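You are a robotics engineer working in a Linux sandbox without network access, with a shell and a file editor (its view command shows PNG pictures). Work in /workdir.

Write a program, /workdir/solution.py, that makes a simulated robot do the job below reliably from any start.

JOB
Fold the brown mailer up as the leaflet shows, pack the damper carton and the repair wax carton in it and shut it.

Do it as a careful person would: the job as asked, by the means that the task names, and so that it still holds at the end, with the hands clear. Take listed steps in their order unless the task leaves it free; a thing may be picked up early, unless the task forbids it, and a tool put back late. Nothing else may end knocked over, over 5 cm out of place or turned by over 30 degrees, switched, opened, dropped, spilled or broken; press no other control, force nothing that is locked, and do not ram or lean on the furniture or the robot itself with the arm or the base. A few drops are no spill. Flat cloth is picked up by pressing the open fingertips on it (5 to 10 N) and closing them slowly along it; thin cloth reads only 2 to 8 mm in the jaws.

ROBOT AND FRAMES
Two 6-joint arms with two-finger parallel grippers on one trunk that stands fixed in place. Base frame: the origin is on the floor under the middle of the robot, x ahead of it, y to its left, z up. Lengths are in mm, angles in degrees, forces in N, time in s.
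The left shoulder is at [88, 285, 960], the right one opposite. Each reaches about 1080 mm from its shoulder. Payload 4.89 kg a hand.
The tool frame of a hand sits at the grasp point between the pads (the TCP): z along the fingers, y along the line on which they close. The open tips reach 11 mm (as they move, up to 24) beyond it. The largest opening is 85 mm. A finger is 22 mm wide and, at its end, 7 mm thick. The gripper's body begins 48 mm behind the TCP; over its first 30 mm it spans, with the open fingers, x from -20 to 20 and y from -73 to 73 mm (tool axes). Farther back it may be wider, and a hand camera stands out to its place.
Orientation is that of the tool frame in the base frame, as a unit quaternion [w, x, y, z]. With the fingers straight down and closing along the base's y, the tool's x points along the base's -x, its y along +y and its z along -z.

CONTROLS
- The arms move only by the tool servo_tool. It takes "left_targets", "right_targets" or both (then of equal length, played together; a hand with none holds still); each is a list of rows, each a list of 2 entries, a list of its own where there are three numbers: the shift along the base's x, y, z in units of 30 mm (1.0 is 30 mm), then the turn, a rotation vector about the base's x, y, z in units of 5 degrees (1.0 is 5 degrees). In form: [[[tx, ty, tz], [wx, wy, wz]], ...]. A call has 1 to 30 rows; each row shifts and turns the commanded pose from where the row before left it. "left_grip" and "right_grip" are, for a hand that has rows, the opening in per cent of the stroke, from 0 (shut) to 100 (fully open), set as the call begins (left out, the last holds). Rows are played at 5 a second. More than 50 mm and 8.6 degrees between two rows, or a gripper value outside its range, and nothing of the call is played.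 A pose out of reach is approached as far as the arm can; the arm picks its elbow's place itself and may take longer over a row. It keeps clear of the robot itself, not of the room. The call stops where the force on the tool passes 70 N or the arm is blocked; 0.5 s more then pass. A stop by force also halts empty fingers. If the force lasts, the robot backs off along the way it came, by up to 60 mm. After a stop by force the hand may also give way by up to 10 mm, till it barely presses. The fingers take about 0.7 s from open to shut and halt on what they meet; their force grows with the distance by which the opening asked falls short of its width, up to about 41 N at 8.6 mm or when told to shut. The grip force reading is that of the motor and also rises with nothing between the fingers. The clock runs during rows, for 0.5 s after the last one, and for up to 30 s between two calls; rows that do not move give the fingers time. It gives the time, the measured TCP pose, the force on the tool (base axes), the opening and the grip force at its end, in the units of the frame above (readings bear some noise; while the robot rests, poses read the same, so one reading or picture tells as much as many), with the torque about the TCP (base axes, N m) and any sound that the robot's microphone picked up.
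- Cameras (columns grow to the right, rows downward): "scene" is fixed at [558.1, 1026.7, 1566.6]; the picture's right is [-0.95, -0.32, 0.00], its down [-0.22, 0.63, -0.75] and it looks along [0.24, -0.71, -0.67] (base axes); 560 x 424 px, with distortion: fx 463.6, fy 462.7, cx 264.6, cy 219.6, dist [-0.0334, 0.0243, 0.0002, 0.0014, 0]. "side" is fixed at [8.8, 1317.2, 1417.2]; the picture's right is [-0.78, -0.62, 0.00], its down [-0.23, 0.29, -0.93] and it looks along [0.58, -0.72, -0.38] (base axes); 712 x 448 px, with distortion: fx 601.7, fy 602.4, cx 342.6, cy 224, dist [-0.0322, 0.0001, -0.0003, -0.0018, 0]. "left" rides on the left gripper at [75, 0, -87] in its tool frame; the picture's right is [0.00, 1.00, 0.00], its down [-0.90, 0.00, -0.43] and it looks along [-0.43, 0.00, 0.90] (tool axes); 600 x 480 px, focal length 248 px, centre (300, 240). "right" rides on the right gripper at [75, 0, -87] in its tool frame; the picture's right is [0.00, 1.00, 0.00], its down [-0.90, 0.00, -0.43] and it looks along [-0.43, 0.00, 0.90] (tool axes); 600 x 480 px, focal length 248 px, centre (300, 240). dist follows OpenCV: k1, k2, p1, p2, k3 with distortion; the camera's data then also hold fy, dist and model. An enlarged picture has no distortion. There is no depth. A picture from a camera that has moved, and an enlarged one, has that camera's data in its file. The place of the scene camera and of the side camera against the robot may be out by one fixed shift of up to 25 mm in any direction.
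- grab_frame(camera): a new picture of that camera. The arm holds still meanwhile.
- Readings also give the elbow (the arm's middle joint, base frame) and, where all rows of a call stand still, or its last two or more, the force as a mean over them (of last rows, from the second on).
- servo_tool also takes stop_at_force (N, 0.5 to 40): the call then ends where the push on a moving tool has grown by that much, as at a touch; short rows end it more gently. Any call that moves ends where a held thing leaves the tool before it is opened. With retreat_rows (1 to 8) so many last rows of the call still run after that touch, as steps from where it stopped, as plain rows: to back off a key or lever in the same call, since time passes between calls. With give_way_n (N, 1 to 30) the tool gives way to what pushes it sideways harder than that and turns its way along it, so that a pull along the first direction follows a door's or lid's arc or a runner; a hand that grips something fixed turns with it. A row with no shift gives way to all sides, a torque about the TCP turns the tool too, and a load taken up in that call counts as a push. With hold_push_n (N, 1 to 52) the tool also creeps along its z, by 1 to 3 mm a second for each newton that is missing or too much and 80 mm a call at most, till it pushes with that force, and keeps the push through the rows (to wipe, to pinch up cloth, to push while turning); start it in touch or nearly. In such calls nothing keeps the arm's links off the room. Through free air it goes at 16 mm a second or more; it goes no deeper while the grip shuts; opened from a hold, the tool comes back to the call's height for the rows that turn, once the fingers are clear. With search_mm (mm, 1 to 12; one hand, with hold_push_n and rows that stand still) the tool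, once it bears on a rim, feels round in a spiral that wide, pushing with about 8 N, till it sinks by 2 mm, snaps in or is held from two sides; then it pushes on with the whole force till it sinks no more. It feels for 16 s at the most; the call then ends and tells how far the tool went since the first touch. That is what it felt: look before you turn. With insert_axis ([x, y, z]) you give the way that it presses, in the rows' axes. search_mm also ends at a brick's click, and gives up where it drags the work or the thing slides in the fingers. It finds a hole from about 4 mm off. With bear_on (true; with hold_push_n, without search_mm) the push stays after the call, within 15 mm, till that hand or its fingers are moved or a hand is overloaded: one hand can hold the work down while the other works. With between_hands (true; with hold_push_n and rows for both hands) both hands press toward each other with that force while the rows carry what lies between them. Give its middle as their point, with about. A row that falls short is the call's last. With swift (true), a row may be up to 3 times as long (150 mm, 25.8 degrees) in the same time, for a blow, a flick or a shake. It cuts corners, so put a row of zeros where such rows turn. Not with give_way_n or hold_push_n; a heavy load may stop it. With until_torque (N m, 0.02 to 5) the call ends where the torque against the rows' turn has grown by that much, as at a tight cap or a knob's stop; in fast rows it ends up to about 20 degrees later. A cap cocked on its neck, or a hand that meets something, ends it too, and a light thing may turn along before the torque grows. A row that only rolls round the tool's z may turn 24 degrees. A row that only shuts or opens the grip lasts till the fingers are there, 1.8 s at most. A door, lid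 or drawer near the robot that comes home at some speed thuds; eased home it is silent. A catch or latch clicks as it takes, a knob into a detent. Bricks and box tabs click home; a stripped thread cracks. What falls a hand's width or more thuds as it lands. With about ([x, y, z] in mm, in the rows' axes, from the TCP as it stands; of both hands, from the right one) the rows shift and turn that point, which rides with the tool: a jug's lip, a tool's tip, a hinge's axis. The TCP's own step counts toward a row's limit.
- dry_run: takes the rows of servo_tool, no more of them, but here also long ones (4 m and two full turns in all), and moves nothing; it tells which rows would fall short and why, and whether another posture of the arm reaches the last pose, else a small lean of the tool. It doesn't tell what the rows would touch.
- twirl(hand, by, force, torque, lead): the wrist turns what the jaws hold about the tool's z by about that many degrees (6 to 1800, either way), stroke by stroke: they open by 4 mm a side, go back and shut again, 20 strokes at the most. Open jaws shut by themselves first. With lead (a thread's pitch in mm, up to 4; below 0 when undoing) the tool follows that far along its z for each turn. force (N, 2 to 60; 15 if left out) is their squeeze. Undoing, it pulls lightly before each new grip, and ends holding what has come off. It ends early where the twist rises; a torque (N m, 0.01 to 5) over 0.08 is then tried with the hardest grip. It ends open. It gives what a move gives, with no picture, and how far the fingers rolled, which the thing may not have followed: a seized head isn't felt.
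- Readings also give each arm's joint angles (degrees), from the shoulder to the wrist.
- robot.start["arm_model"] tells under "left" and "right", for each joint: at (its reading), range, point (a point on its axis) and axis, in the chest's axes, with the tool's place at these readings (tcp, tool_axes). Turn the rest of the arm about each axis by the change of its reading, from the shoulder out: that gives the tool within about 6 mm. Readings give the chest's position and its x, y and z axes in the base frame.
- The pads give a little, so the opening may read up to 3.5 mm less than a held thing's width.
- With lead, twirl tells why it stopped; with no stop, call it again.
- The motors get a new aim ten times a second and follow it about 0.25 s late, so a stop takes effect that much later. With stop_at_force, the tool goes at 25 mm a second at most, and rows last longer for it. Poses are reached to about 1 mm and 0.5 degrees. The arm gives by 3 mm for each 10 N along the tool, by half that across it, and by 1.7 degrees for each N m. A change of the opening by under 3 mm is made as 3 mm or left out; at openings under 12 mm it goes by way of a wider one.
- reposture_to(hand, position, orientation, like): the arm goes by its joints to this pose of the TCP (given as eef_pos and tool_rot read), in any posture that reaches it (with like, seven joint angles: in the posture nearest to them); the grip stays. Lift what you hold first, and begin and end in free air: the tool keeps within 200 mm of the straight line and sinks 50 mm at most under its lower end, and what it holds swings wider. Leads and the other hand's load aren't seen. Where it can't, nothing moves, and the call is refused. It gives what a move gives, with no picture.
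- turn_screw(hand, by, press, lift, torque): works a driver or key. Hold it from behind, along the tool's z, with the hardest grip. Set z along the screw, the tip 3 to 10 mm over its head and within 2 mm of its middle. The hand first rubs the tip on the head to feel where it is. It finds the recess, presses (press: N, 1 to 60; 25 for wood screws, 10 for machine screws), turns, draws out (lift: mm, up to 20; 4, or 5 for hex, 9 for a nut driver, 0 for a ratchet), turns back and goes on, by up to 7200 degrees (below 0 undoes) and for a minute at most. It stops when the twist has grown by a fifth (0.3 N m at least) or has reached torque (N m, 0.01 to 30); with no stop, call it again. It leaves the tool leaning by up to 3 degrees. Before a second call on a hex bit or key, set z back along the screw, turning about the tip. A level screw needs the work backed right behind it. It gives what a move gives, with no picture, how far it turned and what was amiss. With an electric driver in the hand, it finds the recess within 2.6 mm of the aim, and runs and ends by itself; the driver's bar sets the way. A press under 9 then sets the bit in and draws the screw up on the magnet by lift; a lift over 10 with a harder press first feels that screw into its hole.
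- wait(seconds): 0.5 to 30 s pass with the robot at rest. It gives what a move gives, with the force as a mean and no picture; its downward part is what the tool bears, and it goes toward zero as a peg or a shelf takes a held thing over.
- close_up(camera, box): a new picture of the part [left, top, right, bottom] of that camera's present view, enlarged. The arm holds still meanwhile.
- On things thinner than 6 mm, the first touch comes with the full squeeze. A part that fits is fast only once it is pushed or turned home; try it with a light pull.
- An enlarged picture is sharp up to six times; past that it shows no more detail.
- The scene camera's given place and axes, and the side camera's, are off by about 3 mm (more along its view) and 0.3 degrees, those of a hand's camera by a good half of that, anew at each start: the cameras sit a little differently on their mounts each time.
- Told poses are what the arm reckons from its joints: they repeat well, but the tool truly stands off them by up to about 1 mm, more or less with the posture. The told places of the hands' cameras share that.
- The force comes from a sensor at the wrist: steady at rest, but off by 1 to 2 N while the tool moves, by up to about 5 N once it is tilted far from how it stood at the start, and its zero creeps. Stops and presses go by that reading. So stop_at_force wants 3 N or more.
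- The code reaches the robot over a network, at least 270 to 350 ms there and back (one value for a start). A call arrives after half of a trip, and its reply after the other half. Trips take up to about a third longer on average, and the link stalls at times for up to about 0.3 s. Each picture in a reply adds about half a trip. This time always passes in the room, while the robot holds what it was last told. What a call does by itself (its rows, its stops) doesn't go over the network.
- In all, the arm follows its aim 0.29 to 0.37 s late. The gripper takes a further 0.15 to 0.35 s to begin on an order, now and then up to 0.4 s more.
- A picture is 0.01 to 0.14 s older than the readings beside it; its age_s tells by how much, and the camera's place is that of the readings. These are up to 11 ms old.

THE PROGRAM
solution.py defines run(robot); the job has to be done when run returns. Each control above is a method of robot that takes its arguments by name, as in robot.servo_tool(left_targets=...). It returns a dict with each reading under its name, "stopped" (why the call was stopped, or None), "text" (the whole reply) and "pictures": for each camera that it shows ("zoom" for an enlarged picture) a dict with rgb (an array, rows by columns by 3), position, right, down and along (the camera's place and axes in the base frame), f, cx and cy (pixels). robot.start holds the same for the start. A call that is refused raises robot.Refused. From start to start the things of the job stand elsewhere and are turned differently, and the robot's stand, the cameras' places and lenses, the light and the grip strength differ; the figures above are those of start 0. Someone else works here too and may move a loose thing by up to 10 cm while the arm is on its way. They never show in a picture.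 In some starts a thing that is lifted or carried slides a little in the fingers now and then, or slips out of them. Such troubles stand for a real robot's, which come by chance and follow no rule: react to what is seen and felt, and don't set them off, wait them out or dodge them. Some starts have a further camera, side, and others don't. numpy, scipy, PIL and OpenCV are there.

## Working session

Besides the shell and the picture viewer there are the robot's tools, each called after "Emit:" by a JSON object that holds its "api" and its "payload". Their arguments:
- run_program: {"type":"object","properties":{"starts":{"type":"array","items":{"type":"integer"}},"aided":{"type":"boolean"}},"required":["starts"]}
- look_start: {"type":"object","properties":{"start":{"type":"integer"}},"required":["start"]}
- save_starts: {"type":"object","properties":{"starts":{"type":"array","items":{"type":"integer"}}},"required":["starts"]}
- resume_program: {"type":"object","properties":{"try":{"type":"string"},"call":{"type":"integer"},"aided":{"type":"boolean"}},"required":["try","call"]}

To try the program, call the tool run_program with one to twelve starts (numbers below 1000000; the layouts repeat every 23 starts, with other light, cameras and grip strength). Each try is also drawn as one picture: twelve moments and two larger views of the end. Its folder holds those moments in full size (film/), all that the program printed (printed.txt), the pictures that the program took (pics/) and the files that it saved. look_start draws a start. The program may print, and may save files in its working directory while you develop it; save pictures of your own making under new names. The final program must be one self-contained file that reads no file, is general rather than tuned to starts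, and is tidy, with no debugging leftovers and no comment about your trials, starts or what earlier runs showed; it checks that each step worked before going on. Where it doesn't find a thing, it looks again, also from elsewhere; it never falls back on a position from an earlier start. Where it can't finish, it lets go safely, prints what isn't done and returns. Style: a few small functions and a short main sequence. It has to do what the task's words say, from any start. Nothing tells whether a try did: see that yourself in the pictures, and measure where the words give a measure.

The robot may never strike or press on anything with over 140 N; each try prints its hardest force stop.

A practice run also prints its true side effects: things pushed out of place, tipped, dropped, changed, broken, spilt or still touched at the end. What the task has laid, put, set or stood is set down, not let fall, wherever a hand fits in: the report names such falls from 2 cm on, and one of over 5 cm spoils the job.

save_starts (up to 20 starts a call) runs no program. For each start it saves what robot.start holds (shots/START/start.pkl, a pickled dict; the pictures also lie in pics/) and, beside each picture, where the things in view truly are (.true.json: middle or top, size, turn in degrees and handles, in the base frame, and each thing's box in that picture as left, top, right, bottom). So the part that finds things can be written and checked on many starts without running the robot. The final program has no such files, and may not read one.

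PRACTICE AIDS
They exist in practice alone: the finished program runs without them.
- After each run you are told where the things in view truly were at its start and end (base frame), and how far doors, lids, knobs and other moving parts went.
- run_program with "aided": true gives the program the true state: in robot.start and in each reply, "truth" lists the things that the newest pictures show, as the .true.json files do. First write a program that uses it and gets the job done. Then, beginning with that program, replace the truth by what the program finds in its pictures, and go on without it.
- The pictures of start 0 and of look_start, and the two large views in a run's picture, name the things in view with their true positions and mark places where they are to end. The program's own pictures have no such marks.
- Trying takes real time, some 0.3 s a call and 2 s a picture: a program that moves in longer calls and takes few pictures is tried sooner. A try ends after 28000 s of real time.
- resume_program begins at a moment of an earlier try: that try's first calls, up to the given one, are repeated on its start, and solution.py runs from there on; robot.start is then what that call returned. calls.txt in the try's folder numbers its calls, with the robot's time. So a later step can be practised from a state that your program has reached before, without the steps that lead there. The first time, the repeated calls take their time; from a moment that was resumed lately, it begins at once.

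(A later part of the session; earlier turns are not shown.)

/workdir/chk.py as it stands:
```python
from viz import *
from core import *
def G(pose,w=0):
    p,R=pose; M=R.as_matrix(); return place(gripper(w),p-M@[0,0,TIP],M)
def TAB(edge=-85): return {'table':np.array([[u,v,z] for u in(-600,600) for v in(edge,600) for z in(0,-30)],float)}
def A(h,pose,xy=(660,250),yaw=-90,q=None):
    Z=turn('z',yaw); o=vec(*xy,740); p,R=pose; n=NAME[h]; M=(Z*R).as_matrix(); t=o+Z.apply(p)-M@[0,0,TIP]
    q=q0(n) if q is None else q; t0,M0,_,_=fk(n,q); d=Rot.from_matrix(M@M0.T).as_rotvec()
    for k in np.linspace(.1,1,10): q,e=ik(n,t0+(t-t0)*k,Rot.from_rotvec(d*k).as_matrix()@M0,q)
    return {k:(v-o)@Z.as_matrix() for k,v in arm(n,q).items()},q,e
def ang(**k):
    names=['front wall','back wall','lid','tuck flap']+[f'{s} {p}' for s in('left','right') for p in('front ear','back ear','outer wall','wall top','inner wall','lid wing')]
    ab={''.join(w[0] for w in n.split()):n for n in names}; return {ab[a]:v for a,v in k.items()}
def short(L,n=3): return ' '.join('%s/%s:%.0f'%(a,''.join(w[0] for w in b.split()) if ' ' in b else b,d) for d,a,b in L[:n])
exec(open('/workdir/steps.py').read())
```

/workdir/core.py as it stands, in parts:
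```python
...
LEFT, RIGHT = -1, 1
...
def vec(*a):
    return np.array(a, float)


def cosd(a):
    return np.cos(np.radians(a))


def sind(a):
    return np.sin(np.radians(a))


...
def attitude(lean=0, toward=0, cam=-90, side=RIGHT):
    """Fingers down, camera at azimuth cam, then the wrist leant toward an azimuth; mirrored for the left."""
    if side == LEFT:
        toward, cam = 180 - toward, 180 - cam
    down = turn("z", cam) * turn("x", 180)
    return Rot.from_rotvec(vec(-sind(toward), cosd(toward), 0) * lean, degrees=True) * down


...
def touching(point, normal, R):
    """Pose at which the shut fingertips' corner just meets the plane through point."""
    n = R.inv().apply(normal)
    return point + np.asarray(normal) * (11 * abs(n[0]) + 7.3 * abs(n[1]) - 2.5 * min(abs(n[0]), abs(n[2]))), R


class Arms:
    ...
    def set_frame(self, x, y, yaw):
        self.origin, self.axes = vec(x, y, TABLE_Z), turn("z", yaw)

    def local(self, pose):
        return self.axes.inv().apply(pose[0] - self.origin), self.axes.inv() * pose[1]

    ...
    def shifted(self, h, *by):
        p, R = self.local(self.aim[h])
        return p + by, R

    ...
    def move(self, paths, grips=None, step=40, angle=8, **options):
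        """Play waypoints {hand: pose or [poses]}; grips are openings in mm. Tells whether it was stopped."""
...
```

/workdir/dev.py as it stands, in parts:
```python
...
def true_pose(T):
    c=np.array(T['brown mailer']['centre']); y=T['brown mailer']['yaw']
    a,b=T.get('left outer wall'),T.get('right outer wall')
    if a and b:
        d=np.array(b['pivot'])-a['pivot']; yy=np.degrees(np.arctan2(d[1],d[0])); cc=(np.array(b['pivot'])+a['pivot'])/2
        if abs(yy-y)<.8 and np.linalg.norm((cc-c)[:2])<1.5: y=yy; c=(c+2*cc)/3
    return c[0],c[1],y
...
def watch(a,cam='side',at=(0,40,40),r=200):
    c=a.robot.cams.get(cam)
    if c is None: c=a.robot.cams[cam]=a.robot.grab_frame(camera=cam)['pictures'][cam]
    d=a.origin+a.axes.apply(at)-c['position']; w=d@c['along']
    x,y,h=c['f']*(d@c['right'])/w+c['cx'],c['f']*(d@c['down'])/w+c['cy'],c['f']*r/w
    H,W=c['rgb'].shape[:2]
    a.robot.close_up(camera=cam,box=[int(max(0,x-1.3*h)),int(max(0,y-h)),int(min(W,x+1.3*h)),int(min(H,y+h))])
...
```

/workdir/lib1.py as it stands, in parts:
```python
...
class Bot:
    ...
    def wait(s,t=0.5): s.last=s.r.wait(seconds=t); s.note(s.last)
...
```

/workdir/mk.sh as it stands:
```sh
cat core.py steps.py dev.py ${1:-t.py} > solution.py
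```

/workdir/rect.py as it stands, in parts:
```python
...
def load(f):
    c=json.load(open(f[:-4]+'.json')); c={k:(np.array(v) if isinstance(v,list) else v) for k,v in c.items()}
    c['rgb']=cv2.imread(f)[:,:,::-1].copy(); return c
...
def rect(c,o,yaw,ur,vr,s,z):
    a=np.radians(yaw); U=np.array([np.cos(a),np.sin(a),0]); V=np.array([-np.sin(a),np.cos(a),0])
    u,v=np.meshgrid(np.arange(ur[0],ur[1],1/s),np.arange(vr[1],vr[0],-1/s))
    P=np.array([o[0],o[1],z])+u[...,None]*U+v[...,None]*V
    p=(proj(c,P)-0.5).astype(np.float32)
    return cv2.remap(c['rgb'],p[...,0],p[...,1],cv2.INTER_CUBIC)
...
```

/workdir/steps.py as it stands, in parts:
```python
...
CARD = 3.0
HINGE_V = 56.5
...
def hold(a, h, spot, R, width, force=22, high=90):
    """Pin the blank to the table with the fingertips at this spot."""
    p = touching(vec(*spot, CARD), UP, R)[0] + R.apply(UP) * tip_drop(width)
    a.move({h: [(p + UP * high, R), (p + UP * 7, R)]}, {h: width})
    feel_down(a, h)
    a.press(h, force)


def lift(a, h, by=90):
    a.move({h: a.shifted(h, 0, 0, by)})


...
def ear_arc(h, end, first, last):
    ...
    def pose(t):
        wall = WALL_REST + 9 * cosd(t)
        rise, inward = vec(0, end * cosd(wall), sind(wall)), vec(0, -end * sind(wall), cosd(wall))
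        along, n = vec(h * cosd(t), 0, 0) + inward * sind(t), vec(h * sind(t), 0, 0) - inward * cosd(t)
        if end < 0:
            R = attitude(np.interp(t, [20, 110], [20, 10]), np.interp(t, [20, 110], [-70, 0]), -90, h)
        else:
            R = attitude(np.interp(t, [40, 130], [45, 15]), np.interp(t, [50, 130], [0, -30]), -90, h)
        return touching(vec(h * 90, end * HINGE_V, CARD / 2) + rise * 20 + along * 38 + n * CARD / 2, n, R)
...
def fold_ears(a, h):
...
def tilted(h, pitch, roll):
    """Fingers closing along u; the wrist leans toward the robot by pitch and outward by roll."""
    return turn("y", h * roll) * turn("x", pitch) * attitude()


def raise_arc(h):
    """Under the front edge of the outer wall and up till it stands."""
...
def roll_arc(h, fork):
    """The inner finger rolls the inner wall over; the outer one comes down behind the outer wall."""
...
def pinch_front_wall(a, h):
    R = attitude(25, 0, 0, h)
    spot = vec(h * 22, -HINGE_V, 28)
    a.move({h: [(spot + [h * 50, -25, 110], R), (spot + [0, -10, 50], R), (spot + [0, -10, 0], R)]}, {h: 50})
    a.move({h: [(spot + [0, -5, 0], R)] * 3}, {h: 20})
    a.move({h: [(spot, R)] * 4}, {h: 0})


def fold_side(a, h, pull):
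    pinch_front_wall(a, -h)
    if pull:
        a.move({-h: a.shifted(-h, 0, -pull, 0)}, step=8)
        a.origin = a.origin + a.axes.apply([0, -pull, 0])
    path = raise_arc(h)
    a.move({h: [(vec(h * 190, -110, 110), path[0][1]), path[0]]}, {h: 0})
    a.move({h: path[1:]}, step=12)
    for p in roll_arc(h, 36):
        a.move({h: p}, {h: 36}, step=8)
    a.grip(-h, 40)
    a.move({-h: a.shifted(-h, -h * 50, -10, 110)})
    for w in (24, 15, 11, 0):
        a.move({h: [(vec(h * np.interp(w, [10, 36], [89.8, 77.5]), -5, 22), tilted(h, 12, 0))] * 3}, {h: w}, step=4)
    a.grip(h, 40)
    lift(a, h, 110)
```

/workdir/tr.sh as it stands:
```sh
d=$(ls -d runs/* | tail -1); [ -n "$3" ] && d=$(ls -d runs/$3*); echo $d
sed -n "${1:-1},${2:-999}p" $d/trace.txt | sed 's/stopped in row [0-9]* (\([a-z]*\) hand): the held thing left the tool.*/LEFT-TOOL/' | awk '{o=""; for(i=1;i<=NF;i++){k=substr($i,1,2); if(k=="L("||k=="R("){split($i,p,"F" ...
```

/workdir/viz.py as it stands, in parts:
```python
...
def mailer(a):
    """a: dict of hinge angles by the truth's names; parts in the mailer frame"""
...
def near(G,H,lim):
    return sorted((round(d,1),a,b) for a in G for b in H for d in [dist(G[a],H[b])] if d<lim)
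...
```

Emit:
{"api": "resume_program", "payload": {"try": "runs/021_start9", "call": 49, "aided": true}}

```text
start 9: the program ran to its end; ended at 203 s after 27 calls; force stops 0; side effects: none; picture: runs/022_start9/film.png
truly, at the start (base frame, mm): brown mailer middle [709.0, 235.0, 741.0], turned -90.0 degrees; damper carton middle [816.0, -109.0, 761.0], turned 84.0 degrees; brown mailer inside top [713.0, 235.0, 743.0], turned -90.0 degrees; repair wax carton middle [737.0, -101.0, 760.0], turned 84.0 degrees; brown mailer left front ear middle [622.0, 350.0, 741.0], turned to -0.0 degrees (shut 90.0, open 0.0); brown mailer front wall middle [621.0, 235.0, 741.0], turned to 0.0 degrees (shut 90.0, open 0.0); brown mailer left outer wall middle [708.0, 360.0, 741.0], turned to -0.0 degrees (shut 90.0, open 0.0); brown mailer left wall top middle [708.0, 395.0, 741.0], turned to 0.0 degrees (shut 90.0, open 0.0); brown mailer left inner wall middle [708.0, 429.0, 741.0], turned to 0.0 degrees (shut 90.0, open 0.0); brown mailer right front ear middle [622.0, 120.0, 741.0], turned to -0.0 degrees (shut 90.0, open 0.0); brown mailer left back ear middle [795.0, 350.0, 741.0], turned to 0.0 degrees (shut 90.0, open 0.0); brown mailer back wall middle [797.0, 235.0, 741.0], turned to -0.0 degrees (shut 90.0, open 0.0); brown mailer right outer wall middle [709.0, 110.0, 741.0], turned to -0.0 degrees (shut 90.0, open 0.0); brown mailer right wall top middle [709.0, 75.0, 741.0], turned to 0.0 degrees (shut 90.0, open 0.0); brown mailer right back ear middle [796.0, 120.0, 741.0], turned to 0.0 degrees (shut 90.0, open 0.0); brown mailer right inner wall middle [709.0, 41.0, 741.0], turned to 0.0 degrees (shut 90.0, open 0.0)
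truly, at the end (base frame, mm): brown mailer middle [620.0, 264.0, 742.0], turned -86.0 degrees; damper carton middle [816.0, -109.0, 761.0], turned 84.0 degrees; brown mailer inside top [624.0, 265.0, 743.0], turned -86.0 degrees; repair wax carton middle [737.0, -101.0, 760.0], turned 84.0 degrees; brown mailer right wall top middle [632.0, 105.0, 742.0], turned to -0.4 degrees (shut 90.0, open 0.0); brown mailer right inner wall middle [635.0, 71.0, 741.0], turned to 0.4 degrees (shut 90.0, open 0.0); brown mailer left front ear middle [572.0, 350.0, 777.0], turned to 91.1 degrees (shut 90.0, open 0.0); brown mailer right outer wall middle [629.0, 140.0, 742.0], turned to 0.0 degrees (shut 90.0, open 0.0); brown mailer right back ear middle [671.0, 173.0, 778.0], turned to 78.8 degrees (shut 90.0, open 0.0); brown mailer right front ear middle [586.0, 172.0, 777.0], turned to 91.2 degrees (shut 90.0, open 0.0); brown mailer right lid wing middle [707.0, 174.0, 859.0], turned to 51.8 degrees (shut 90.0, open 0.0); brown mailer left wall top middle [608.0, 424.0, 742.0], turned to -0.4 degrees (shut 90.0, open 0.0); brown mailer left outer wall middle [610.0, 389.0, 742.0], turned to 0.2 degrees (shut 90.0, open 0.0); brown mailer left back ear middle [657.0, 361.0, 778.0], turned to 80.8 degrees (shut 90.0, open 0.0); brown mailer left inner wall middle [605.0, 458.0, 742.0], turned to 0.4 degrees (shut 90.0, open 0.0); brown mailer left lid wing middle [693.0, 367.0, 859.0], turned to 51.3 degrees (shut 90.0, open 0.0)
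truly, parts that move: brown mailer left front ear turns from 90 (shut) to 0 (open) degrees: -0 at the start, -76 to 172 on the way, 91.1 at the end; brown mailer front wall turns from 90 (shut) to 0 (open) degrees: 0 at the start, -1.4 to 160.7 on the way, 73.9 at the end; brown mailer left outer wall turns from 90 (shut) to 0 (open) degrees: -0 at the start, -0.1 to 0.5 on the way, 0.2 at the end; brown mailer left wall top turns from 90 (shut) to 0 (open) degrees: 0 at the start, -0.4 to 0.1 on the way, -0.4 at the end; brown mailer left inner wall turns from 90 (shut) to 0 (open) degrees: 0 at the start, 0 to 0.6 on the way, 0.4 at the end; brown mailer right front ear turns from 90 (shut) to 0 (open) degrees: -0 at the start, -76 to 172 on the way, 91.2 at the end; brown mailer left back ear turns from 90 (shut) to 0 (open) degrees: 0 at the start, -23.1 to 154 on the way, 80.8 at the end; brown mailer back wall turns from 90 (shut) to 0 (open) degrees: -0 at the start, -0 to 148.1 on the way, 69.4 at the end
```

```bash
cd /workdir && ./tr.sh
```

```text
runs/022_start9
1 hold L(-168,5,1)w85 dam:385,177,21 y170 t0 rep:372,98,20 y170 t0 lfe=-37 l=1 lbe=-12 fw=91 tf=1 bw=85 rfe=-37 M=0,0,1y0t0
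2 feel_down L(-167,5,-6)w85 M=0,0,2y0t0
3 hold L(-167,5,-7)w86F5,-4,31
4 fold_ears R(129,111,22) rbe=-12
5 fold_ears L(-170,6,-7)w86F-4,-4,33 R(57,43,29)F2,-2,1 lbe=-9 bw=61 liw=1 rlw=102 rbe=151 M=-3,4,4y2t1
6 fold_ears R(116,28,25)F1,-1,1 bw=70 liw=0 rlw=52 rbe=79 M=-3,4,2y2t0
7 fold_ears R(141,19,95)
8 fold_ears R(128,-111,22)
9 fold_ears R(56,-42,28) fw=71 bw=71 rfe=172 M=-3,3,2y1t0
10 fold_ears R(117,-29,26) fw=72 rfe=91
11 fold_ears R(142,-39,95)
12 lift L(-168,5,71)w85
13 watch
14 watch
15 hold R(168,5,2)w85 M=0,0,2y-0t0
16 feel_down R(168,6,-6)w85
17 hold R(168,6,-6)w86F3,-7,32
18 fold_ears L(-127,112,21)
19 fold_ears L(-56,43,27)F-3,-1,1 llw=101 lbe=154 bw=60 row=2 M=2,3,5y-1t2
20 fold_ears L(-115,29,24) llw=51 lbe=81 bw=69 row=0 M=2,3,2y-1t0
21 fold_ears L(-140,19,93)
22 fold_ears L(-127,-111,20) fw=73
23 fold_ears L(-56,-42,27)F-2,2,0 lfe=172 fw=74
24 fold_ears L(-116,-30,24) lfe=91
25 fold_ears L(-141,-39,93)
26 lift R(168,5,68)w85
27 watch
```

```bash
cd /workdir
cat > e1.py <<'E'
from chk import *
import itertools
def pose(h,t,wall,L,Aa,C,rise_=20,r=38):
    end=1
    rise, inward = vec(0, end * cosd(wall), sind(wall)), vec(0, -end * sind(wall), cosd(wall))
    along, n = vec(h * cosd(t), 0, 0) + inward * sind(t), vec(h * sind(t), 0, 0) - inward * cosd(t)
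    return touching(vec(h * 90, end * HINGE_V, CARD / 2) + rise * rise_ + along * r + n * CARD / 2, n, attitude(L,Aa,C,h))
for name,f in {'old':lambda t:(np.interp(t,[40,130],[45,15]),np.interp(t,[50,130],[0,-30]),-90),
   'a':lambda t:(np.interp(t,[60,130],[55,20]),np.interp(t,[20,90],[0,-35]),-90),
   'b':lambda t:(np.interp(t,[70,130],[55,25]),np.interp(t,[0,70,130],[5,-25,-60]),-90),
   'c':lambda t:(np.interp(t,[70,125],[58,25]),np.interp(t,[0,70,125],[5,-15,-60]),np.interp(t,[0,70,125],[-85,-100,-90])),
   }.items():
    print(name)
    for t in (-15,0,20,40,55,70,85,100,115,130,150,165):
        wall=np.interp(t,[0,90,160],[88,85,72])
        g=G(pose(1,t,wall,*f(t))); m={**mailer(ang(bw=wall,l=2,fw=88,rbe=t,rfe=-10)),**TAB()}
        ear={'ear':m.pop('right back ear')}
        print(' ',t,short(near(g,m,14),4),'|',short(near({k:v for k,v in g.items() if 'pad' not in k},ear,2),2))
E
python e1.py
```

```text
old
  -15 cpl+/rlw:8 | fol+/ear:0 fol-/ear:0
  0 cpl+/rlw:10 pad-/row:13 | 
  20 cpl+/rlw:12 pad-/row:13 | 
  40 cpl+/rlw:9 | 
  55  | fol+/ear:1
  70  | fol+/ear:0
  85 blk/rlw:6 | fol+/ear:0
  100 blk/rlw:5 | fol+/ear:0
  115 blk/rlw:10 | fol+/ear:0
  130 blk/rlw:13 | fol+/ear:0
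  150 blk/rlw:12 blk/lid:14 | 
  165 blk/rlw:7 blk/lid:8 pad-/bw:8 pad+/bw:9 | 
a
  -15  | fol+/ear:0 fol-/ear:0
  0 pad-/row:12 fol-/row:13 | 
  20 pad-/row:12 fol-/row:13 | 
  40 pad-/row:12 fol-/row:13 | 
  55 pad-/row:12 fol-/row:13 | fol+/ear:2
  70 pad-/row:12 | fol+/ear:1
  85 pad-/row:13 | fol+/ear:0
  100  | fol+/ear:0
  115  | fol+/ear:0
  130  | fol+/ear:1
  150  | 
  165 pad-/bw:8 pad+/bw:9 fol-/bw:13 blk/rlw:13 | 
b
  -15 pad-/table:14 | fol-/ear:0 fol+/ear:1
  0 pad-/row:13 fol-/row:14 | 
  20 pad-/row:12 fol-/row:12 | 
  40 pad-/row:11 fol-/row:12 | 
  55 pad-/row:11 fol-/row:13 | fol+/ear:2
  70 pad-/row:12 fol-/row:13 | fol+/ear:1
  85 pad-/row:12 | fol+/ear:1
  100  | fol+/ear:0
  115  | fol+/ear:0
  130  | fol+/ear:1
  150  | 
  165 pad-/bw:8 pad+/bw:8 fol-/bw:14 | 
c
  -15  | fol+/ear:0 fol-/ear:1
  0 pad-/row:12 fol-/row:13 | 
  20 fol-/row:12 pad-/row:12 | 
  40 pad-/row:13 fol-/row:13 | 
  55 pad-/row:13 fol-/row:13 cpl-/riw:14 | 
  70 pad-/row:14 | 
  85 pad-/row:13 | fol+/ear:1
  100  | fol+/ear:0
  115  | fol+/ear:0
  130  | fol+/ear:1
  150  | 
  165 pad-/bw:8 pad+/bw:8 fol-/bw:14 | 
```

```bash
cd /workdir && cat rect.py && cat mont.py && cat dump.py && python dump.py 2>/dev/null | head -30
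```

```text
import numpy as np, cv2, json
def load(f):
    c=json.load(open(f[:-4]+'.json')); c={k:(np.array(v) if isinstance(v,list) else v) for k,v in c.items()}
    c['rgb']=cv2.imread(f)[:,:,::-1].copy(); return c
def proj(c,P):
    d=np.asarray(P,float)-c['position']; z=d@c['along']; x=d@c['right']/z; y=d@c['down']/z
    if 'dist' in c:
        k1,k2,p1,p2,k3=c['dist']; r=x*x+y*y; g=1+k1*r+k2*r*r+k3*r**3
        x,y=x*g+2*p1*x*y+p2*(r+2*x*x), y*g+p1*(r+2*y*y)+2*p2*x*y
    return np.stack([c['f']*x+c['cx'],c.get('fy',c['f'])*y+c['cy']],-1)
def rect(c,o,yaw,ur,vr,s,z):
    a=np.radians(yaw); U=np.array([np.cos(a),np.sin(a),0]); V=np.array([-np.sin(a),np.cos(a),0])
    u,v=np.meshgrid(np.arange(ur[0],ur[1],1/s),np.arange(vr[1],vr[0],-1/s))
    P=np.array([o[0],o[1],z])+u[...,None]*U+v[...,None]*V
    p=(proj(c,P)-0.5).astype(np.float32)
    return cv2.remap(c['rgb'],p[...,0],p[...,1],cv2.INTER_CUBIC)
def grid(im,ur,vr,s,st=20):
    im=im.copy()
    for u in range(int(np.ceil(ur[0]/st))*st,ur[1],st):
        x=int((u-ur[0])*s); cv2.putText(im,str(u),(x-10,12),0,.4,(255,255,0))
        for v in range(int(np.ceil(vr[0]/10))*10,vr[1],10):
            for uu in (0,10): cv2.circle(im,(x+int(uu*s),int((vr[1]-v)*s)),1,(255,0,0),-1)
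    for v in range(int(np.ceil(vr[0]/st))*st,vr[1],st): cv2.putText(im,str(v),(0,int((vr[1]-v)*s)+4),0,.4,(255,255,0))
    return im
import sys
from PIL import Image
out=sys.argv[1]; nc=int(sys.argv[2]); w=int(sys.argv[3]); fs=sys.argv[4:]
ims=[Image.open(f).convert('RGB') for f in fs]
ims=[i.resize((w,int(i.height*w/i.width)),Image.LANCZOS) for i in ims]
h=max(i.height for i in ims)
W=Image.new('RGB',(w*nc,h*((len(ims)+nc-1)//nc)))
for k,i in enumerate(ims): W.paste(i,(w*(k%nc),h*(k//nc)))
W.save(out)
import json,glob,pickle,numpy as np
for s in range(40):
    T={}
    for f in glob.glob(f'shots/{s}/pics/*.true.json'):
        for t in json.load(open(f))['things']: T[t['name']]=t
    d=pickle.load(open(f'shots/{s}/start.pkl','rb'))
    m=T.get('brown mailer',{})
    print(s,m.get('centre'),m.get('size'),m.get('yaw'),'|',[(n[:6],t['centre'],t['size'],t['yaw']) for n,t in T.items() if 'mailer' not in n], d['chest position'][2], len(T))
    if s in(0,1,2): print(list(T))
0 [696.0, 297.0, 741.0] [186.0, 113.0, 3.0] -98.0 | [('damper', [871.0, -158.0, 761.0], [95.0, 48.0, 19.0], 136.0), ('repair', [816.0, -216.0, 760.0], [105.0, 36.0, 17.0], 136.0)] 960.0 16
['brown mailer', 'damper carton', 'brown mailer inside', 'repair wax carton', 'brown mailer front wall', 'brown mailer left front ear', 'brown mailer right front ear', 'brown mailer left outer wall', 'brown mailer left wall top', 'brown mailer left inner wall', 'brown mailer right outer wall', 'brown mailer back wall', 'brown mailer right wall top', 'brown mailer left back ear', 'brown mailer right inner wall', 'brown mailer right back ear']
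1 [758.0, 210.0, 741.0] [186.0, 113.0, 3.0] -114.0 | [('damper', [665.0, -166.0, 761.0], [95.0, 48.0, 19.0], -60.0), ('repair', [734.0, -126.0, 760.0], [105.0, 36.0, 17.0], -60.0), ('spares', [693.0, -150.0, 746.0], [140.0, 170.0, 12.0], -60.0)] 960.0 16
['brown mailer', 'damper carton', 'brown mailer inside', 'repair wax carton', 'spares board', 'brown mailer left front ear', 'brown mailer front wall', 'brown mailer left outer wall', 'brown mailer left wall top', 'brown mailer left inner wall', 'brown mailer right inner wall', 'brown mailer right wall top', 'brown mailer right back ear', 'brown mailer right outer wall', 'brown mailer left back ear', 'brown mailer right front ear']
2 [752.0, 47.0, 741.0] [186.0, 113.0, 3.0] -77.0 | [('damper', [800.0, -305.0, 761.0], [95.0, 48.0, 19.0], 87.0), ('repair', [720.0, -300.0, 760.0], [105.0, 36.0, 17.0], 87.0), ('spares', [768.0, -303.0, 746.0], [140.0, 170.0, 12.0], 87.0)] 959.9 16
['brown mailer', 'damper carton', 'brown mailer inside', 'repair wax carton', 'brown mailer left front ear', 'brown mailer left wall top', 'brown mailer left inner wall', 'brown mailer left outer wall', 'brown mailer front wall', 'brown mailer left back ear', 'spares board', 'brown mailer back wall', 'brown mailer left lid wing', 'brown mailer right front ear', 'brown mailer right outer wall', 'brown mailer right inner wall']
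3 [700.0, 196.0, 741.0] [186.0, 113.0, 3.0] -80.0 | [('damper', [794.0, -120.0, 761.0], [95.0, 48.0, 19.0], -151.0), ('repair', [833.0, -190.0, 760.0], [105.0, 36.0, 17.0], -151.0), ('spares', [810.0, -148.0, 746.0], [140.0, 170.0, 12.0], -151.0)] 960.2 16
4 [678.0, 264.0, 741.0] [186.0, 113.0, 3.0] -86.0 | [('damper', [870.0, -144.0, 761.0], [95.0, 48.0, 19.0], 158.0), ('repair', [840.0, -218.0, 760.0], [105.0, 36.0, 17.0], 158.0)] 960.0 16
5 [726.0, 61.0, 741.0] [186.0, 113.0, 3.0] -61.0 | [('damper', [783.0, -276.0, 761.0], [95.0, 48.0, 19.0], 121.0), ('repair', [714.0, -317.0, 760.0], [105.0, 36.0, 17.0], 121.0), ('spares', [755.0, -292.0, 746.0], [140.0, 170.0, 12.0], 121.0)] 960.0 16
6 [757.0, 228.0, 741.0] [186.0, 113.0, 3.0] -123.0 | [('damper', [752.0, -182.0, 761.0], [95.0, 48.0, 19.0], 114.0), ('repair', [679.0, -214.0, 760.0], [105.0, 36.0, 17.0], 114.0), ('spares', [723.0, -195.0, 746.0], [140.0, 170.0, 12.0], 114.0)] 960.2 16
7 [775.0, 204.0, 741.0] [186.0, 113.0, 3.0] -126.0 | [('damper', [780.0, -50.0, 761.0], [95.0, 48.0, 19.0], 143.0), ('repair', [732.0, -114.0, 760.0], [105.0, 36.0, 17.0], 143.0), ('spares', [761.0, -75.0, 746.0], [140.0, 170.0, 12.0], 143.0)] 960.1 15
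8 [723.0, 146.0, 741.0] [186.0, 113.0, 3.0] -103.0 | [('damper', [864.0, -259.0, 761.0], [95.0, 48.0, 19.0], 7.0), ('repair', [854.0, -179.0, 760.0], [105.0, 36.0, 17.0], 7.0), ('spares', [860.0, -227.0, 746.0], [140.0, 170.0, 12.0], 7.0)] 960.1 16
9 [709.0, 235.0, 741.0] [186.0, 113.0, 3.0] -90.0 | [('damper', [816.0, -109.0, 761.0], [95.0, 48.0, 19.0], 84.0), ('repair', [737.0, -101.0, 760.0], [105.0, 36.0, 17.0], 84.0)] 959.9 16
10 [759.0, 68.0, 741.0] [186.0, 113.0, 3.0] -76.0 | [('damper', [779.0, -310.0, 761.0], [95.0, 48.0, 19.0], 54.0), ('repair', [714.0, -263.0, 760.0], [105.0, 36.0, 17.0], 54.0), ('spares', [753.0, -291.0, 746.0], [140.0, 170.0, 12.0], 54.0)] 960.0 16
11 [787.0, 192.0, 741.0] [186.0, 113.0, 3.0] -72.0 | [('damper', [763.0, -160.0, 761.0], [95.0, 48.0, 19.0], -80.0), ('repair', [841.0, -145.0, 760.0], [105.0, 36.0, 17.0], -80.0), ('spares', [794.0, -154.0, 746.0], [140.0, 170.0, 12.0], -80.0)] 959.9 15
12 [732.0, 288.0, 741.0] [186.0, 113.0, 3.0] -94.0 | [('damper', [756.0, -120.0, 761.0], [95.0, 48.0, 19.0], -32.0), ('repair', [798.0, -52.0, 760.0], [105.0, 36.0, 17.0], -32.0), ('spares', [773.0, -93.0, 746.0], [140.0, 170.0, 12.0], -32.0)] 960.0 16
13 [729.0, 207.0, 741.0] [186.0, 113.0, 3.0] -86.0 | [('damper', [871.0, -185.0, 761.0], [95.0, 48.0, 19.0], 66.0), ('repair', [798.0, -152.0, 760.0], [105.0, 36.0, 17.0], 66.0)] 960.0 13
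14 [751.0, 13.0, 741.0] [186.0, 113.0, 3.0] -69.0 | [('damper', [786.0, -311.0, 761.0], [95.0, 48.0, 19.0], -176.0), ('repair', [792.0, -391.0, 760.0], [105.0, 36.0, 17.0], -176.0), ('spares', [789.0, -343.0, 746.0], [140.0, 170.0, 12.0], -176.0)] 960.0 15
15 [769.0, 134.0, 741.0] [186.0, 113.0, 3.0] -64.0 | [('damper', [803.0, -259.0, 761.0], [95.0, 48.0, 19.0], -17.0), ('repair', [826.0, -182.0, 760.0], [105.0, 36.0, 17.0], -17.0)] 959.9 16
16 [749.0, 210.0, 741.0] [186.0, 113.0, 3.0] -93.0 | [('damper', [713.0, -159.0, 761.0], [95.0, 48.0, 19.0], -51.0), ('repair', [775.0, -108.0, 760.0], [105.0, 36.0, 17.0], -51.0), ('spares', [738.0, -139.0, 746.0], [140.0, 170.0, 12.0], -51.0)] 960.0 16
17 [780.0, 240.0, 741.0] [186.0, 113.0, 3.0] -107.0 | [('damper', [890.0, -60.0, 761.0], [95.0, 48.0, 19.0], -112.0), ('repair', [964.0, -90.0, 760.0], [105.0, 36.0, 17.0], -112.0)] 959.8 15
18 [750.0, 272.0, 741.0] [186.0, 113.0, 3.0] -127.0 | [('damper', [896.0, -110.0, 761.0], [95.0, 48.0, 19.0], 128.0), ('repair', [833.0, -159.0, 760.0], [105.0, 36.0, 17.0], 128.0)] 960.1 16
19 [776.0, 98.0, 741.0] [186.0, 113.0, 3.0] -117.0 | [('damper', [947.0, -240.0, 761.0], [95.0, 48.0, 19.0], 82.0), ('repair', [868.0, -229.0, 760.0], [105.0, 36.0, 17.0], 82.0), ('spares', [915.0, -236.0, 746.0], [140.0, 170.0, 12.0], 82.0)] 960.1 16
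20 [774.0, 100.0, 741.0] [186.0, 113.0, 3.0] -137.0 | [('damper', [745.0, -256.0, 761.0], [95.0, 48.0, 19.0], 134.0), ('repair', [687.0, -311.0, 760.0], [105.0, 36.0, 17.0], 134.0), ('spares', [722.0, -278.0, 746.0], [140.0, 170.0, 12.0], 134.0)] 960.0 16
21 [780.0, 290.0, 741.0] [186.0, 113.0, 3.0] -105.0 | [('damper', [816.0, -165.0, 761.0], [95.0, 48.0, 19.0], -5.0), ('repair', [824.0, -85.0, 760.0], [105.0, 36.0, 17.0], -5.0), ('spares', [819.0, -133.0, 746.0], [140.0, 170.0, 12.0], -5.0)] 960.0 15
22 [765.0, 313.0, 741.0] [186.0, 113.0, 3.0] -118.0 | [('damper', [776.0, -101.0, 761.0], [95.0, 48.0, 19.0], 3.0), ('repair', [771.0, -21.0, 760.0], [105.0, 36.0, 17.0], 3.0), ('spares', [774.0, -69.0, 746.0], [140.0, 170.0, 12.0], 3.0)] 960.0 15
23 [696.0, 297.0, 741.0] [186.0, 113.0, 3.0] -98.0 | [('damper', [871.0, -158.0, 761.0], [95.0, 48.0, 19.0], 136.0), ('repair', [816.0, -216.0, 760.0], [105.0, 36.0, 17.0], 136.0)] 959.9 16
24 [758.0, 210.0, 741.0] [186.0, 113.0, 3.0] -114.0 | [('damper', [665.0, -166.0, 761.0], [95.0, 48.0, 19.0], -60.0), ('repair', [734.0, -126.0, 760.0], [105.0, 36.0, 17.0], -60.0), ('spares', [693.0, -150.0, 746.0], [140.0, 170.0, 12.0], -60.0)] 960.1 16
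25 [752.0, 47.0, 741.0] [186.0, 113.0, 3.0] -77.0 | [('damper', [800.0, -305.0, 761.0], [95.0, 48.0, 19.0], 87.0), ('repair', [720.0, -300.0, 760.0], [105.0, 36.0, 17.0], 87.0), ('spares', [768.0, -303.0, 746.0], [140.0, 170.0, 12.0], 87.0)] 960.1 16
26 [700.0, 196.0, 741.0] [186.0, 113.0, 3.0] -80.0 | [('damper', [794.0, -120.0, 761.0], [95.0, 48.0, 19.0], -151.0), ('repair', [833.0, -190.0, 760.0], [105.0, 36.0, 17.0], -151.0), ('spares', [810.0, -148.0, 746.0], [140.0, 170.0, 12.0], -151.0)] 960.0 16
```

```bash
cd /workdir && cat > e2.py <<'E'
from rect import *
import pickle
ims=[]
for s in range(23):
    d=pickle.load(open(f'shots/{s}/start.pkl','rb')); out=[]
    for n,c in d['pictures'].items():
        c={k:(np.array(v) if isinstance(v,list) else v) for k,v in c.items()}
        im=rect(c,(0,0),0,(480,760),(-300,500),1,740).astype(float)
        b=(im[...,2]-im[...,0])/(im.sum(-1)+30)
        g=cv2.GaussianBlur(b,(0,0),1.2); e=(g[:,4:]-g[:,:-4])*((im.sum(-1)[:,4:]>0)&(im.sum(-1)[:,:-4]>0))*(g[:,4:]>.05)
        p=np.clip(e,0,.1).sum(0)[:170]; out.append('%s %d (%.0f)'%(n,482+p.argmax(),p.max()))
    print(s,out)
E
python e2.py
```

```text
0 ['scene 581 (40)', 'right 569 (35)', 'left 569 (47)', 'side 558 (56)']
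1 ['scene 566 (51)', 'right 576 (30)', 'left 578 (30)', 'side 546 (10)']
2 ['scene 619 (36)', 'right 624 (35)', 'left 622 (54)', 'side 568 (78)']
3 ['scene 568 (41)', 'right 570 (52)', 'left 575 (31)', 'side 553 (77)']
4 ['scene 573 (8)', 'right 569 (23)', 'left 575 (4)', 'side 546 (1)']
5 ['scene 563 (34)', 'right 571 (39)', 'left 570 (66)', 'side 545 (70)']
6 ['scene 551 (69)', 'right 580 (39)', 'left 578 (51)', 'side 545 (72)']
7 ['scene 569 (49)', 'right 569 (65)', 'left 569 (60)', 'side 549 (24)']
8 ['scene 583 (22)', 'right 577 (37)', 'left 575 (42)', 'side 551 (70)']
9 ['scene 566 (54)', 'right 563 (19)', 'left 574 (66)', 'side 531 (26)']
10 ['scene 619 (34)', 'right 616 (41)', 'left 621 (53)', 'side 581 (55)']
11 ['scene 625 (57)', 'right 619 (52)', 'left 618 (63)', 'side 598 (51)']
12 ['scene 620 (7)', 'right 616 (48)', 'left 620 (27)', 'side 629 (10)']
13 ['scene 618 (21)', 'right 612 (29)', 'left 625 (25)', 'side 615 (13)']
14 ['scene 573 (27)', 'right 572 (30)', 'left 571 (80)', 'side 570 (56)']
15 ['scene 625 (37)', 'right 614 (56)', 'left 626 (49)', 'side 588 (61)']
16 ['scene 552 (35)', 'right 576 (46)', 'left 569 (57)', 'side 556 (68)']
17 ['scene 623 (33)', 'right 614 (29)', 'left 623 (46)', 'side 586 (24)']
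18 ['scene 625 (42)', 'right 612 (36)', 'left 624 (26)', 'side 619 (20)']
19 ['scene 621 (66)', 'right 625 (41)', 'left 619 (75)', 'side 582 (70)']
20 ['scene 547 (49)', 'right 569 (43)', 'left 576 (56)', 'side 536 (80)']
21 ['scene 566 (51)', 'right 573 (54)', 'left 566 (64)', 'side 527 (53)']
22 ['scene 573 (40)', 'right 573 (59)', 'left 570 (46)', 'side 562 (63)']
```

```bash
cd /workdir && python - <<'E'
s=open('steps.py').read()
s=s.replace("R = attitude(np.interp(t, [40, 130], [45, 15]), np.interp(t, [50, 130], [0, -30]), -90, h)","R = attitude(np.interp(t, [70, 130], [55, 25]), np.interp(t, [0, 70, 130], [5, -25, -60]), -90, h)")
open('steps.py','w').write(s)
E
cat > t.py <<'E'
def main(a,r):
    a.set_frame(*true_pose(r.T))
    fold_ears(a,RIGHT)
    a.set_frame(*true_pose(r.T))
    fold_ears(a,LEFT)
    a.set_frame(*true_pose(r.T))
    hold(a, RIGHT, (172, 5), attitude(20, 0, 0), 85, force=25, high=60)
    R=attitude(50,25,-65,LEFT)
    P=lambda v:touching(vec(-75,v,48),vec(0,1,0),R)
    a.move({LEFT:[(vec(-215,-20,110),R),(vec(-215,110,90),R),(vec(-130,110,48),R),P(95)]})
    for v in (60,58,56,54):
        a.move({LEFT:P(v)},step=6)
        a.move({LEFT:P(75)},step=6)
    a.move({LEFT:[P(95),(vec(-130,110,48),R),(vec(-215,110,90),R),(vec(-215,-20,110),R)]})
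    watch(a,'side',(0,40,60),120)
    R=attitude(20,-90,-90,LEFT)
    P=lambda v:touching(vec(-35,-v,48),vec(0,-1,0),R)
    a.move({LEFT:[(vec(-100,-100,110),R),P(95)]})
    for v in (60,58,56,54):
        a.move({LEFT:P(v)},step=6)
        a.move({LEFT:P(75)},step=6)
    a.move({LEFT:a.shifted(LEFT,-50,-20,80)})
    lift(a,RIGHT)
    watch(a,'side',(0,0,30),100)
    r.wait(seconds=20)
    watch(a,'side',(0,0,30),100)
E
./mk.sh
```

```text
(no output)
```

Emit:
{"api": "resume_program", "payload": {"try": "runs/021_start9", "call": 49, "aided": true}}

```text
start 9: the program ran to its end; ended at 277 s after 53 calls; force stops 0; side effects: none; picture: runs/023_start9/film.png
truly, at the start (base frame, mm): brown mailer middle [709.0, 235.0, 741.0], turned -90.0 degrees; damper carton middle [816.0, -109.0, 761.0], turned 84.0 degrees; brown mailer inside top [713.0, 235.0, 743.0], turned -90.0 degrees; repair wax carton middle [737.0, -101.0, 760.0], turned 84.0 degrees; brown mailer left front ear middle [622.0, 350.0, 741.0], turned to -0.0 degrees (shut 90.0, open 0.0); brown mailer front wall middle [621.0, 235.0, 741.0], turned to 0.0 degrees (shut 90.0, open 0.0); brown mailer left outer wall middle [708.0, 360.0, 741.0], turned to -0.0 degrees (shut 90.0, open 0.0); brown mailer left wall top middle [708.0, 395.0, 741.0], turned to 0.0 degrees (shut 90.0, open 0.0); brown mailer left inner wall middle [708.0, 429.0, 741.0], turned to 0.0 degrees (shut 90.0, open 0.0); brown mailer right front ear middle [622.0, 120.0, 741.0], turned to -0.0 degrees (shut 90.0, open 0.0); brown mailer left back ear middle [795.0, 350.0, 741.0], turned to 0.0 degrees (shut 90.0, open 0.0); brown mailer back wall middle [797.0, 235.0, 741.0], turned to -0.0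 degrees (shut 90.0, open 0.0); brown mailer right outer wall middle [709.0, 110.0, 741.0], turned to -0.0 degrees (shut 90.0, open 0.0); brown mailer right wall top middle [709.0, 75.0, 741.0], turned to 0.0 degrees (shut 90.0, open 0.0); brown mailer right back ear middle [796.0, 120.0, 741.0], turned to 0.0 degrees (shut 90.0, open 0.0); brown mailer right inner wall middle [709.0, 41.0, 741.0], turned to 0.0 degrees (shut 90.0, open 0.0)
truly, at the end (base frame, mm): brown mailer middle [616.0, 263.0, 742.0], turned -85.0 degrees; damper carton middle [816.0, -109.0, 761.0], turned 84.0 degrees; brown mailer inside top [620.0, 264.0, 743.0], turned -85.0 degrees; repair wax carton middle [737.0, -101.0, 760.0], turned 84.0 degrees; brown mailer right wall top middle [629.0, 104.0, 742.0], turned to -0.3 degrees (shut 90.0, open 0.0); brown mailer right lid wing middle [688.0, 164.0, 860.0], turned to 0.0 degrees (shut 90.0, open 0.0); brown mailer right inner wall middle [632.0, 70.0, 741.0], turned to 0.3 degrees (shut 90.0, open 0.0); brown mailer right outer wall middle [626.0, 139.0, 742.0], turned to 0.0 degrees (shut 90.0, open 0.0); brown mailer right back ear middle [657.0, 175.0, 773.0], turned to 86.1 degrees (shut 90.0, open 0.0); brown mailer right front ear middle [593.0, 172.0, 771.0], turned to 90.8 degrees (shut 90.0, open 0.0); brown mailer left front ear middle [579.0, 351.0, 771.0], turned to 89.8 degrees (shut 90.0, open 0.0); brown mailer front wall middle [561.0, 259.0, 773.0], turned to 91.7 degrees (shut 90.0, open 0.0); brown mailer left lid wing middle [671.0, 373.0, 860.0], turned to 0.0 degrees (shut 90.0, open 0.0); brown mailer lid middle [679.0, 268.0, 859.0], turned to 0.6 degrees (shut 90.0, open 0.0); brown mailer left back ear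 middle [642.0, 357.0, 773.0], turned to 87.9 degrees (shut 90.0, open 0.0); brown mailer left outer wall middle [606.0, 388.0, 742.0], turned to 0.1 degrees (shut 90.0, open 0.0)
truly, parts that move: brown mailer left front ear turns from 90 (shut) to 0 (open) degrees: -0 at the start, -37.1 to 170 on the way, 89.8 at the end; brown mailer front wall turns from 90 (shut) to 0 (open) degrees: 0 at the start, 0 to 92.4 on the way, 91.7 at the end; brown mailer left outer wall turns from 90 (shut) to 0 (open) degrees: -0 at the start, -0 to 0.1 on the way, 0.1 at the end; brown mailer left wall top turns from 90 (shut) to 0 (open) degrees: 0 at the start, -0.4 to 0 on the way, -0.4 at the end; brown mailer left inner wall turns from 90 (shut) to 0 (open) degrees: 0 at the start, 0 to 0.5 on the way, 0.4 at the end; brown mailer right front ear turns from 90 (shut) to 0 (open) degrees: -0 at the start, -37.1 to 172 on the way, 90.8 at the end; brown mailer left back ear turns from 90 (shut) to 0 (open) degrees: 0 at the start, -11.8 to 167.1 on the way, 87.9 at the end; brown mailer back wall turns from 90 (shut) to 0 (open) degrees: -0 at the start, -0 to 92.4 on the way, 86.5 at the end
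```

```bash
cd /workdir && ./tr.sh 4
```

```text
runs/023_start9
4 fold_ears L(-168,6,-7)w86F3,-5,31 R(128,112,21)F1,0,2 rbe=-12 M=0,1,2y0t0
5 fold_ears R(56,45,26)F1,-2,1 bw=72 rbe=165
6 fold_ears R(117,29,25)F1,-1,1 rbe=86 M=0,1,2y1t0
7 fold_ears R(142,19,94)
8 fold_ears R(128,-110,21)
9 fold_ears R(57,-42,27) fw=76 rfe=172 M=0,2,2y1t0
10 fold_ears R(117,-29,24) rfe=91
11 fold_ears R(142,-39,94)
12 lift L(-168,4,71)w85
13 hold R(168,5,0)w85 M=0,0,2y0t0
14 feel_down R(168,5,-5)w85F1,0,2
15 hold R(167,5,-6)w86F1,-6,31
16 fold_ears L(-128,112,21)
17 fold_ears L(-55,45,26) lbe=167
18 fold_ears L(-115,29,24) lbe=88 bw=71
19 fold_ears L(-140,19,94)
20 fold_ears L(-128,-111,20)
21 fold_ears L(-56,-42,26) lfe=170 fw=80
22 fold_ears L(-116,-29,24) lfe=90 fw=79
23 fold_ears L(-141,-40,93)
24 lift R(168,5,69)w85
25 hold R(167,5,0)w85
26 feel_down R(167,5,-6)w85
27 hold R(167,6,-6)w86F3,-6,25 M=0,0,1y0t0
28 main L(-74,106,47) bw=72 M=0,0,2y0t0
29 main L(-75,71,47) bw=88
30 main L(-75,86,48) bw=87
31 main L(-75,69,47) bw=90
32 main L(-75,86,47) bw=87
33 main L(-75,68,47) bw=92
34 main L(-74,86,47) bw=87
35 main L(-75,66,47)F1,3,1 bw=92
36 main L(-75,86,47) bw=87 M=0,-1,2y0t0
37 main L(-215,-21,109) M=0,0,2y0t0
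38 watch
39 watch
40 main L(-36,-104,47)
41 main L(-35,-69,47) fw=89
42 main L(-35,-84,47)
43 main L(-35,-68,47) fw=91
44 main L(-35,-84,47)
45 main L(-35,-66,47)F-1,-3,-1 fw=92
46 main L(-35,-84,47)
47 main L(-35,-65,47)F0,-3,-1 bw=86 M=0,1,2y0t0
48 main L(-35,-84,47)
49 main L(-84,-104,127)
50 lift R(167,5,71)w85
51 watch
52 main
53 watch
```

```bash
cd /workdir && python - <<'E'
s=open('steps.py').read()
i=s.index("def fold_side(a, h, pull):")
s=s[:i]+'''def carry(a, h, place):
    """Slide the mailer, held by this hand, to another place on the table."""
    pose = a.local(a.aim[h])
    a.set_frame(*place)
    a.move({h: pose}, step=10, angle=3)


def fold_side(a, h, place):
    pinch_front_wall(a, -h)
    carry(a, -h, place)
    path = raise_arc(h)
    a.move({h: [(vec(h * 190, -110, 110), path[0][1]), path[0]]}, {h: 0})
    a.move({h: path[1:]}, step=12)
    for p in roll_arc(h, 36):
        a.move({h: p}, {h: 36}, step=8)
'''
open('steps.py','w').write(s)
E
cat > t.py <<'E'
def main(a,r):
    a.set_frame(*true_pose(r.T))
    fold_side(a,RIGHT,(575+32,262,-90))
    watch(a,'side',(60,0,50),90)
E
./mk.sh
```

```text
(no output)
```

Emit:
{"api": "resume_program", "payload": {"try": "runs/023_start9", "call": 102, "aided": true}}

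```text
start 9: the program ran to its end; ended at 309 s after 15 calls; force stops 0; side effects: sm mailer front is still touched; sm mailer right side is still touched; sm mailer right inner is still touched; picture: runs/024_start9/film.png
truly, at the start (base frame, mm): brown mailer middle [709.0, 235.0, 741.0], turned -90.0 degrees; damper carton middle [816.0, -109.0, 761.0], turned 84.0 degrees; brown mailer inside top [713.0, 235.0, 743.0], turned -90.0 degrees; repair wax carton middle [737.0, -101.0, 760.0], turned 84.0 degrees; brown mailer left front ear middle [622.0, 350.0, 741.0], turned to -0.0 degrees (shut 90.0, open 0.0); brown mailer front wall middle [621.0, 235.0, 741.0], turned to 0.0 degrees (shut 90.0, open 0.0); brown mailer left outer wall middle [708.0, 360.0, 741.0], turned to -0.0 degrees (shut 90.0, open 0.0); brown mailer left wall top middle [708.0, 395.0, 741.0], turned to 0.0 degrees (shut 90.0, open 0.0); brown mailer left inner wall middle [708.0, 429.0, 741.0], turned to 0.0 degrees (shut 90.0, open 0.0); brown mailer right front ear middle [622.0, 120.0, 741.0], turned to -0.0 degrees (shut 90.0, open 0.0); brown mailer left back ear middle [795.0, 350.0, 741.0], turned to 0.0 degrees (shut 90.0, open 0.0); brown mailer back wall middle [797.0, 235.0, 741.0], turned to -0.0 degrees (shut 90.0, open 0.0); brown mailer right outer wall middle [709.0, 110.0, 741.0], turned to -0.0 degrees (shut 90.0, open 0.0); brown mailer right wall top middle [709.0, 75.0, 741.0], turned to 0.0 degrees (shut 90.0, open 0.0); brown mailer right back ear middle [796.0, 120.0, 741.0], turned to 0.0 degrees (shut 90.0, open 0.0); brown mailer right inner wall middle [709.0, 41.0, 741.0], turned to 0.0 degrees (shut 90.0, open 0.0)
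truly, at the end (base frame, mm): brown mailer middle [606.0, 262.0, 742.0], turned -90.0 degrees; damper carton middle [816.0, -109.0, 761.0], turned 84.0 degrees; brown mailer inside top [610.0, 262.0, 743.0], turned -90.0 degrees; repair wax carton middle [737.0, -101.0, 760.0], turned 84.0 degrees; brown mailer right inner wall middle [607.0, 192.0, 778.0], turned to 53.1 degrees (shut 90.0, open 0.0); brown mailer right wall top middle [607.0, 172.0, 804.0], turned to 93.7 degrees (shut 90.0, open 0.0); brown mailer right outer wall middle [607.0, 169.0, 773.0], turned to 89.7 degrees (shut 90.0, open 0.0); brown mailer right front ear middle [575.0, 172.0, 772.0], turned to 90.8 degrees (shut 90.0, open 0.0); brown mailer front wall middle [550.0, 262.0, 773.0], turned to 89.9 degrees (shut 90.0, open 0.0); brown mailer right back ear middle [641.0, 172.0, 774.0], turned to 89.5 degrees (shut 90.0, open 0.0); brown mailer left front ear middle [575.0, 352.0, 772.0], turned to 89.8 degrees (shut 90.0, open 0.0); brown mailer back wall middle [666.0, 262.0, 773.0], turned to 84.9 degrees (shut 90.0, open 0.0); brown mailer right lid wing middle [673.0, 157.0, 859.0], turned to 0.0 degrees (shut 90.0, open 0.0); brown mailer left back ear middle [640.0, 353.0, 774.0], turned to 87.9 degrees (shut 90.0, open 0.0); brown mailer left outer wall middle [606.0, 387.0, 742.0], turned to 0.7 degrees (shut 90.0, open 0.0); brown mailer lid middle [673.0, 262.0, 859.0], turned to 0.5 degrees (shut 90.0, open 0.0)
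truly, parts that move: brown mailer left front ear turns from 90 (shut) to 0 (open) degrees: -0 at the start, -37.1 to 170 on the way, 89.8 at the end; brown mailer front wall turns from 90 (shut) to 0 (open) degrees: 0 at the start, 0 to 92.4 on the way, 89.9 at the end; brown mailer left outer wall turns from 90 (shut) to 0 (open) degrees: -0 at the start, -0 to 0.8 on the way, 0.7 at the end; brown mailer left wall top turns from 90 (shut) to 0 (open) degrees: 0 at the start, -0.4 to 0 on the way, -0.4 at the end; brown mailer left inner wall turns from 90 (shut) to 0 (open) degrees: 0 at the start, 0 to 0.5 on the way, 0.4 at the end; brown mailer right front ear turns from 90 (shut) to 0 (open) degrees: -0 at the start, -37.1 to 172 on the way, 90.8 at the end; brown mailer left back ear turns from 90 (shut) to 0 (open) degrees: 0 at the start, -11.8 to 167.1 on the way, 87.9 at the end; brown mailer back wall turns from 90 (shut) to 0 (open) degrees: -0 at the start, -0 to 92.4 on the way, 84.9 at the end
```

```bash
cd /workdir && ./tr.sh 1; ls runs/024*/pics
```

```text
runs/024_start9
1 pinch_front_ L(-23,-67,28)w50 dam:387,169,21 y169 t0 rep:373,91,20 y169 t0 rbe=86 rfe=91 lfe=90 fw=92 l=1 lbe=88 bw=86 M=0,0,2y0t0
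2 pinch_front_ L(-23,-63,29)w19
3 pinch_front_ L(-22,-57,29)w3 fw=90 M=-1,0,2y0t0
4 carry L(-22,-57,29)w3 l=0 bw=85 M=0,-1,2y0t0
5 fold_side R(146,-100,-26) bw=84
6 fold_side R(104,-5,106) rwt=4 riw=3 row=86 rbe=89 low=1
7 fold_side R(100,-4,96)w36F2,-1,2 rwt=11 riw=10 row=90 rbe=90 M=-1,0,2y0t0
8 fold_side L(-22,-57,29)w3F-1,-2,2 R(88,-5,87)w36F2,0,3 rwt=27 riw=14 M=-1,-1,2y0t0
9 fold_side R(83,-5,76)w36F1,-2,4 rwt=45 riw=13
10 fold_side R(79,-5,64)w36F0,0,4 rwt=68 riw=12 M=0,-1,2y0t0
11 fold_side R(79,-4,51)w36F1,-1,5 rwt=89 riw=20 M=-1,-1,2y0t0
12 fold_side R(78,-5,36)w36F-1,-1,3 rwt=92 riw=44 M=0,0,2y0t0
13 fold_side R(77,-5,24)w36F-1,-1,1 rwt=94 riw=53 bw=85 M=0,-1,2y0t0
14 watch
15 watch
138_zoom.json
138_zoom.png
154_side.json
154_side.png
155_zoom.json
155_zoom.png
```

```bash
cd /workdir && cat > t.py <<'E'
def main(a,r):
    a.set_frame(607,262,-90); h=RIGHT
    for w in (28, 22, 18, 15, 12, 9, 0):
        a.move({h: [(vec(h * np.interp(w, [10, 36], [89.8, 77.5]), -5, 22), tilted(h, 12, 0))] * 3}, {h: w}, step=4)
    a.move({h: [(vec(h * 89.8, -5, 22), tilted(h, 12, 0))] * 3},{h:40})
    lift(a, h, 110)
    watch(a,'side',(60,0,50),90)
E
./mk.sh
```

```text
(no output)
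```

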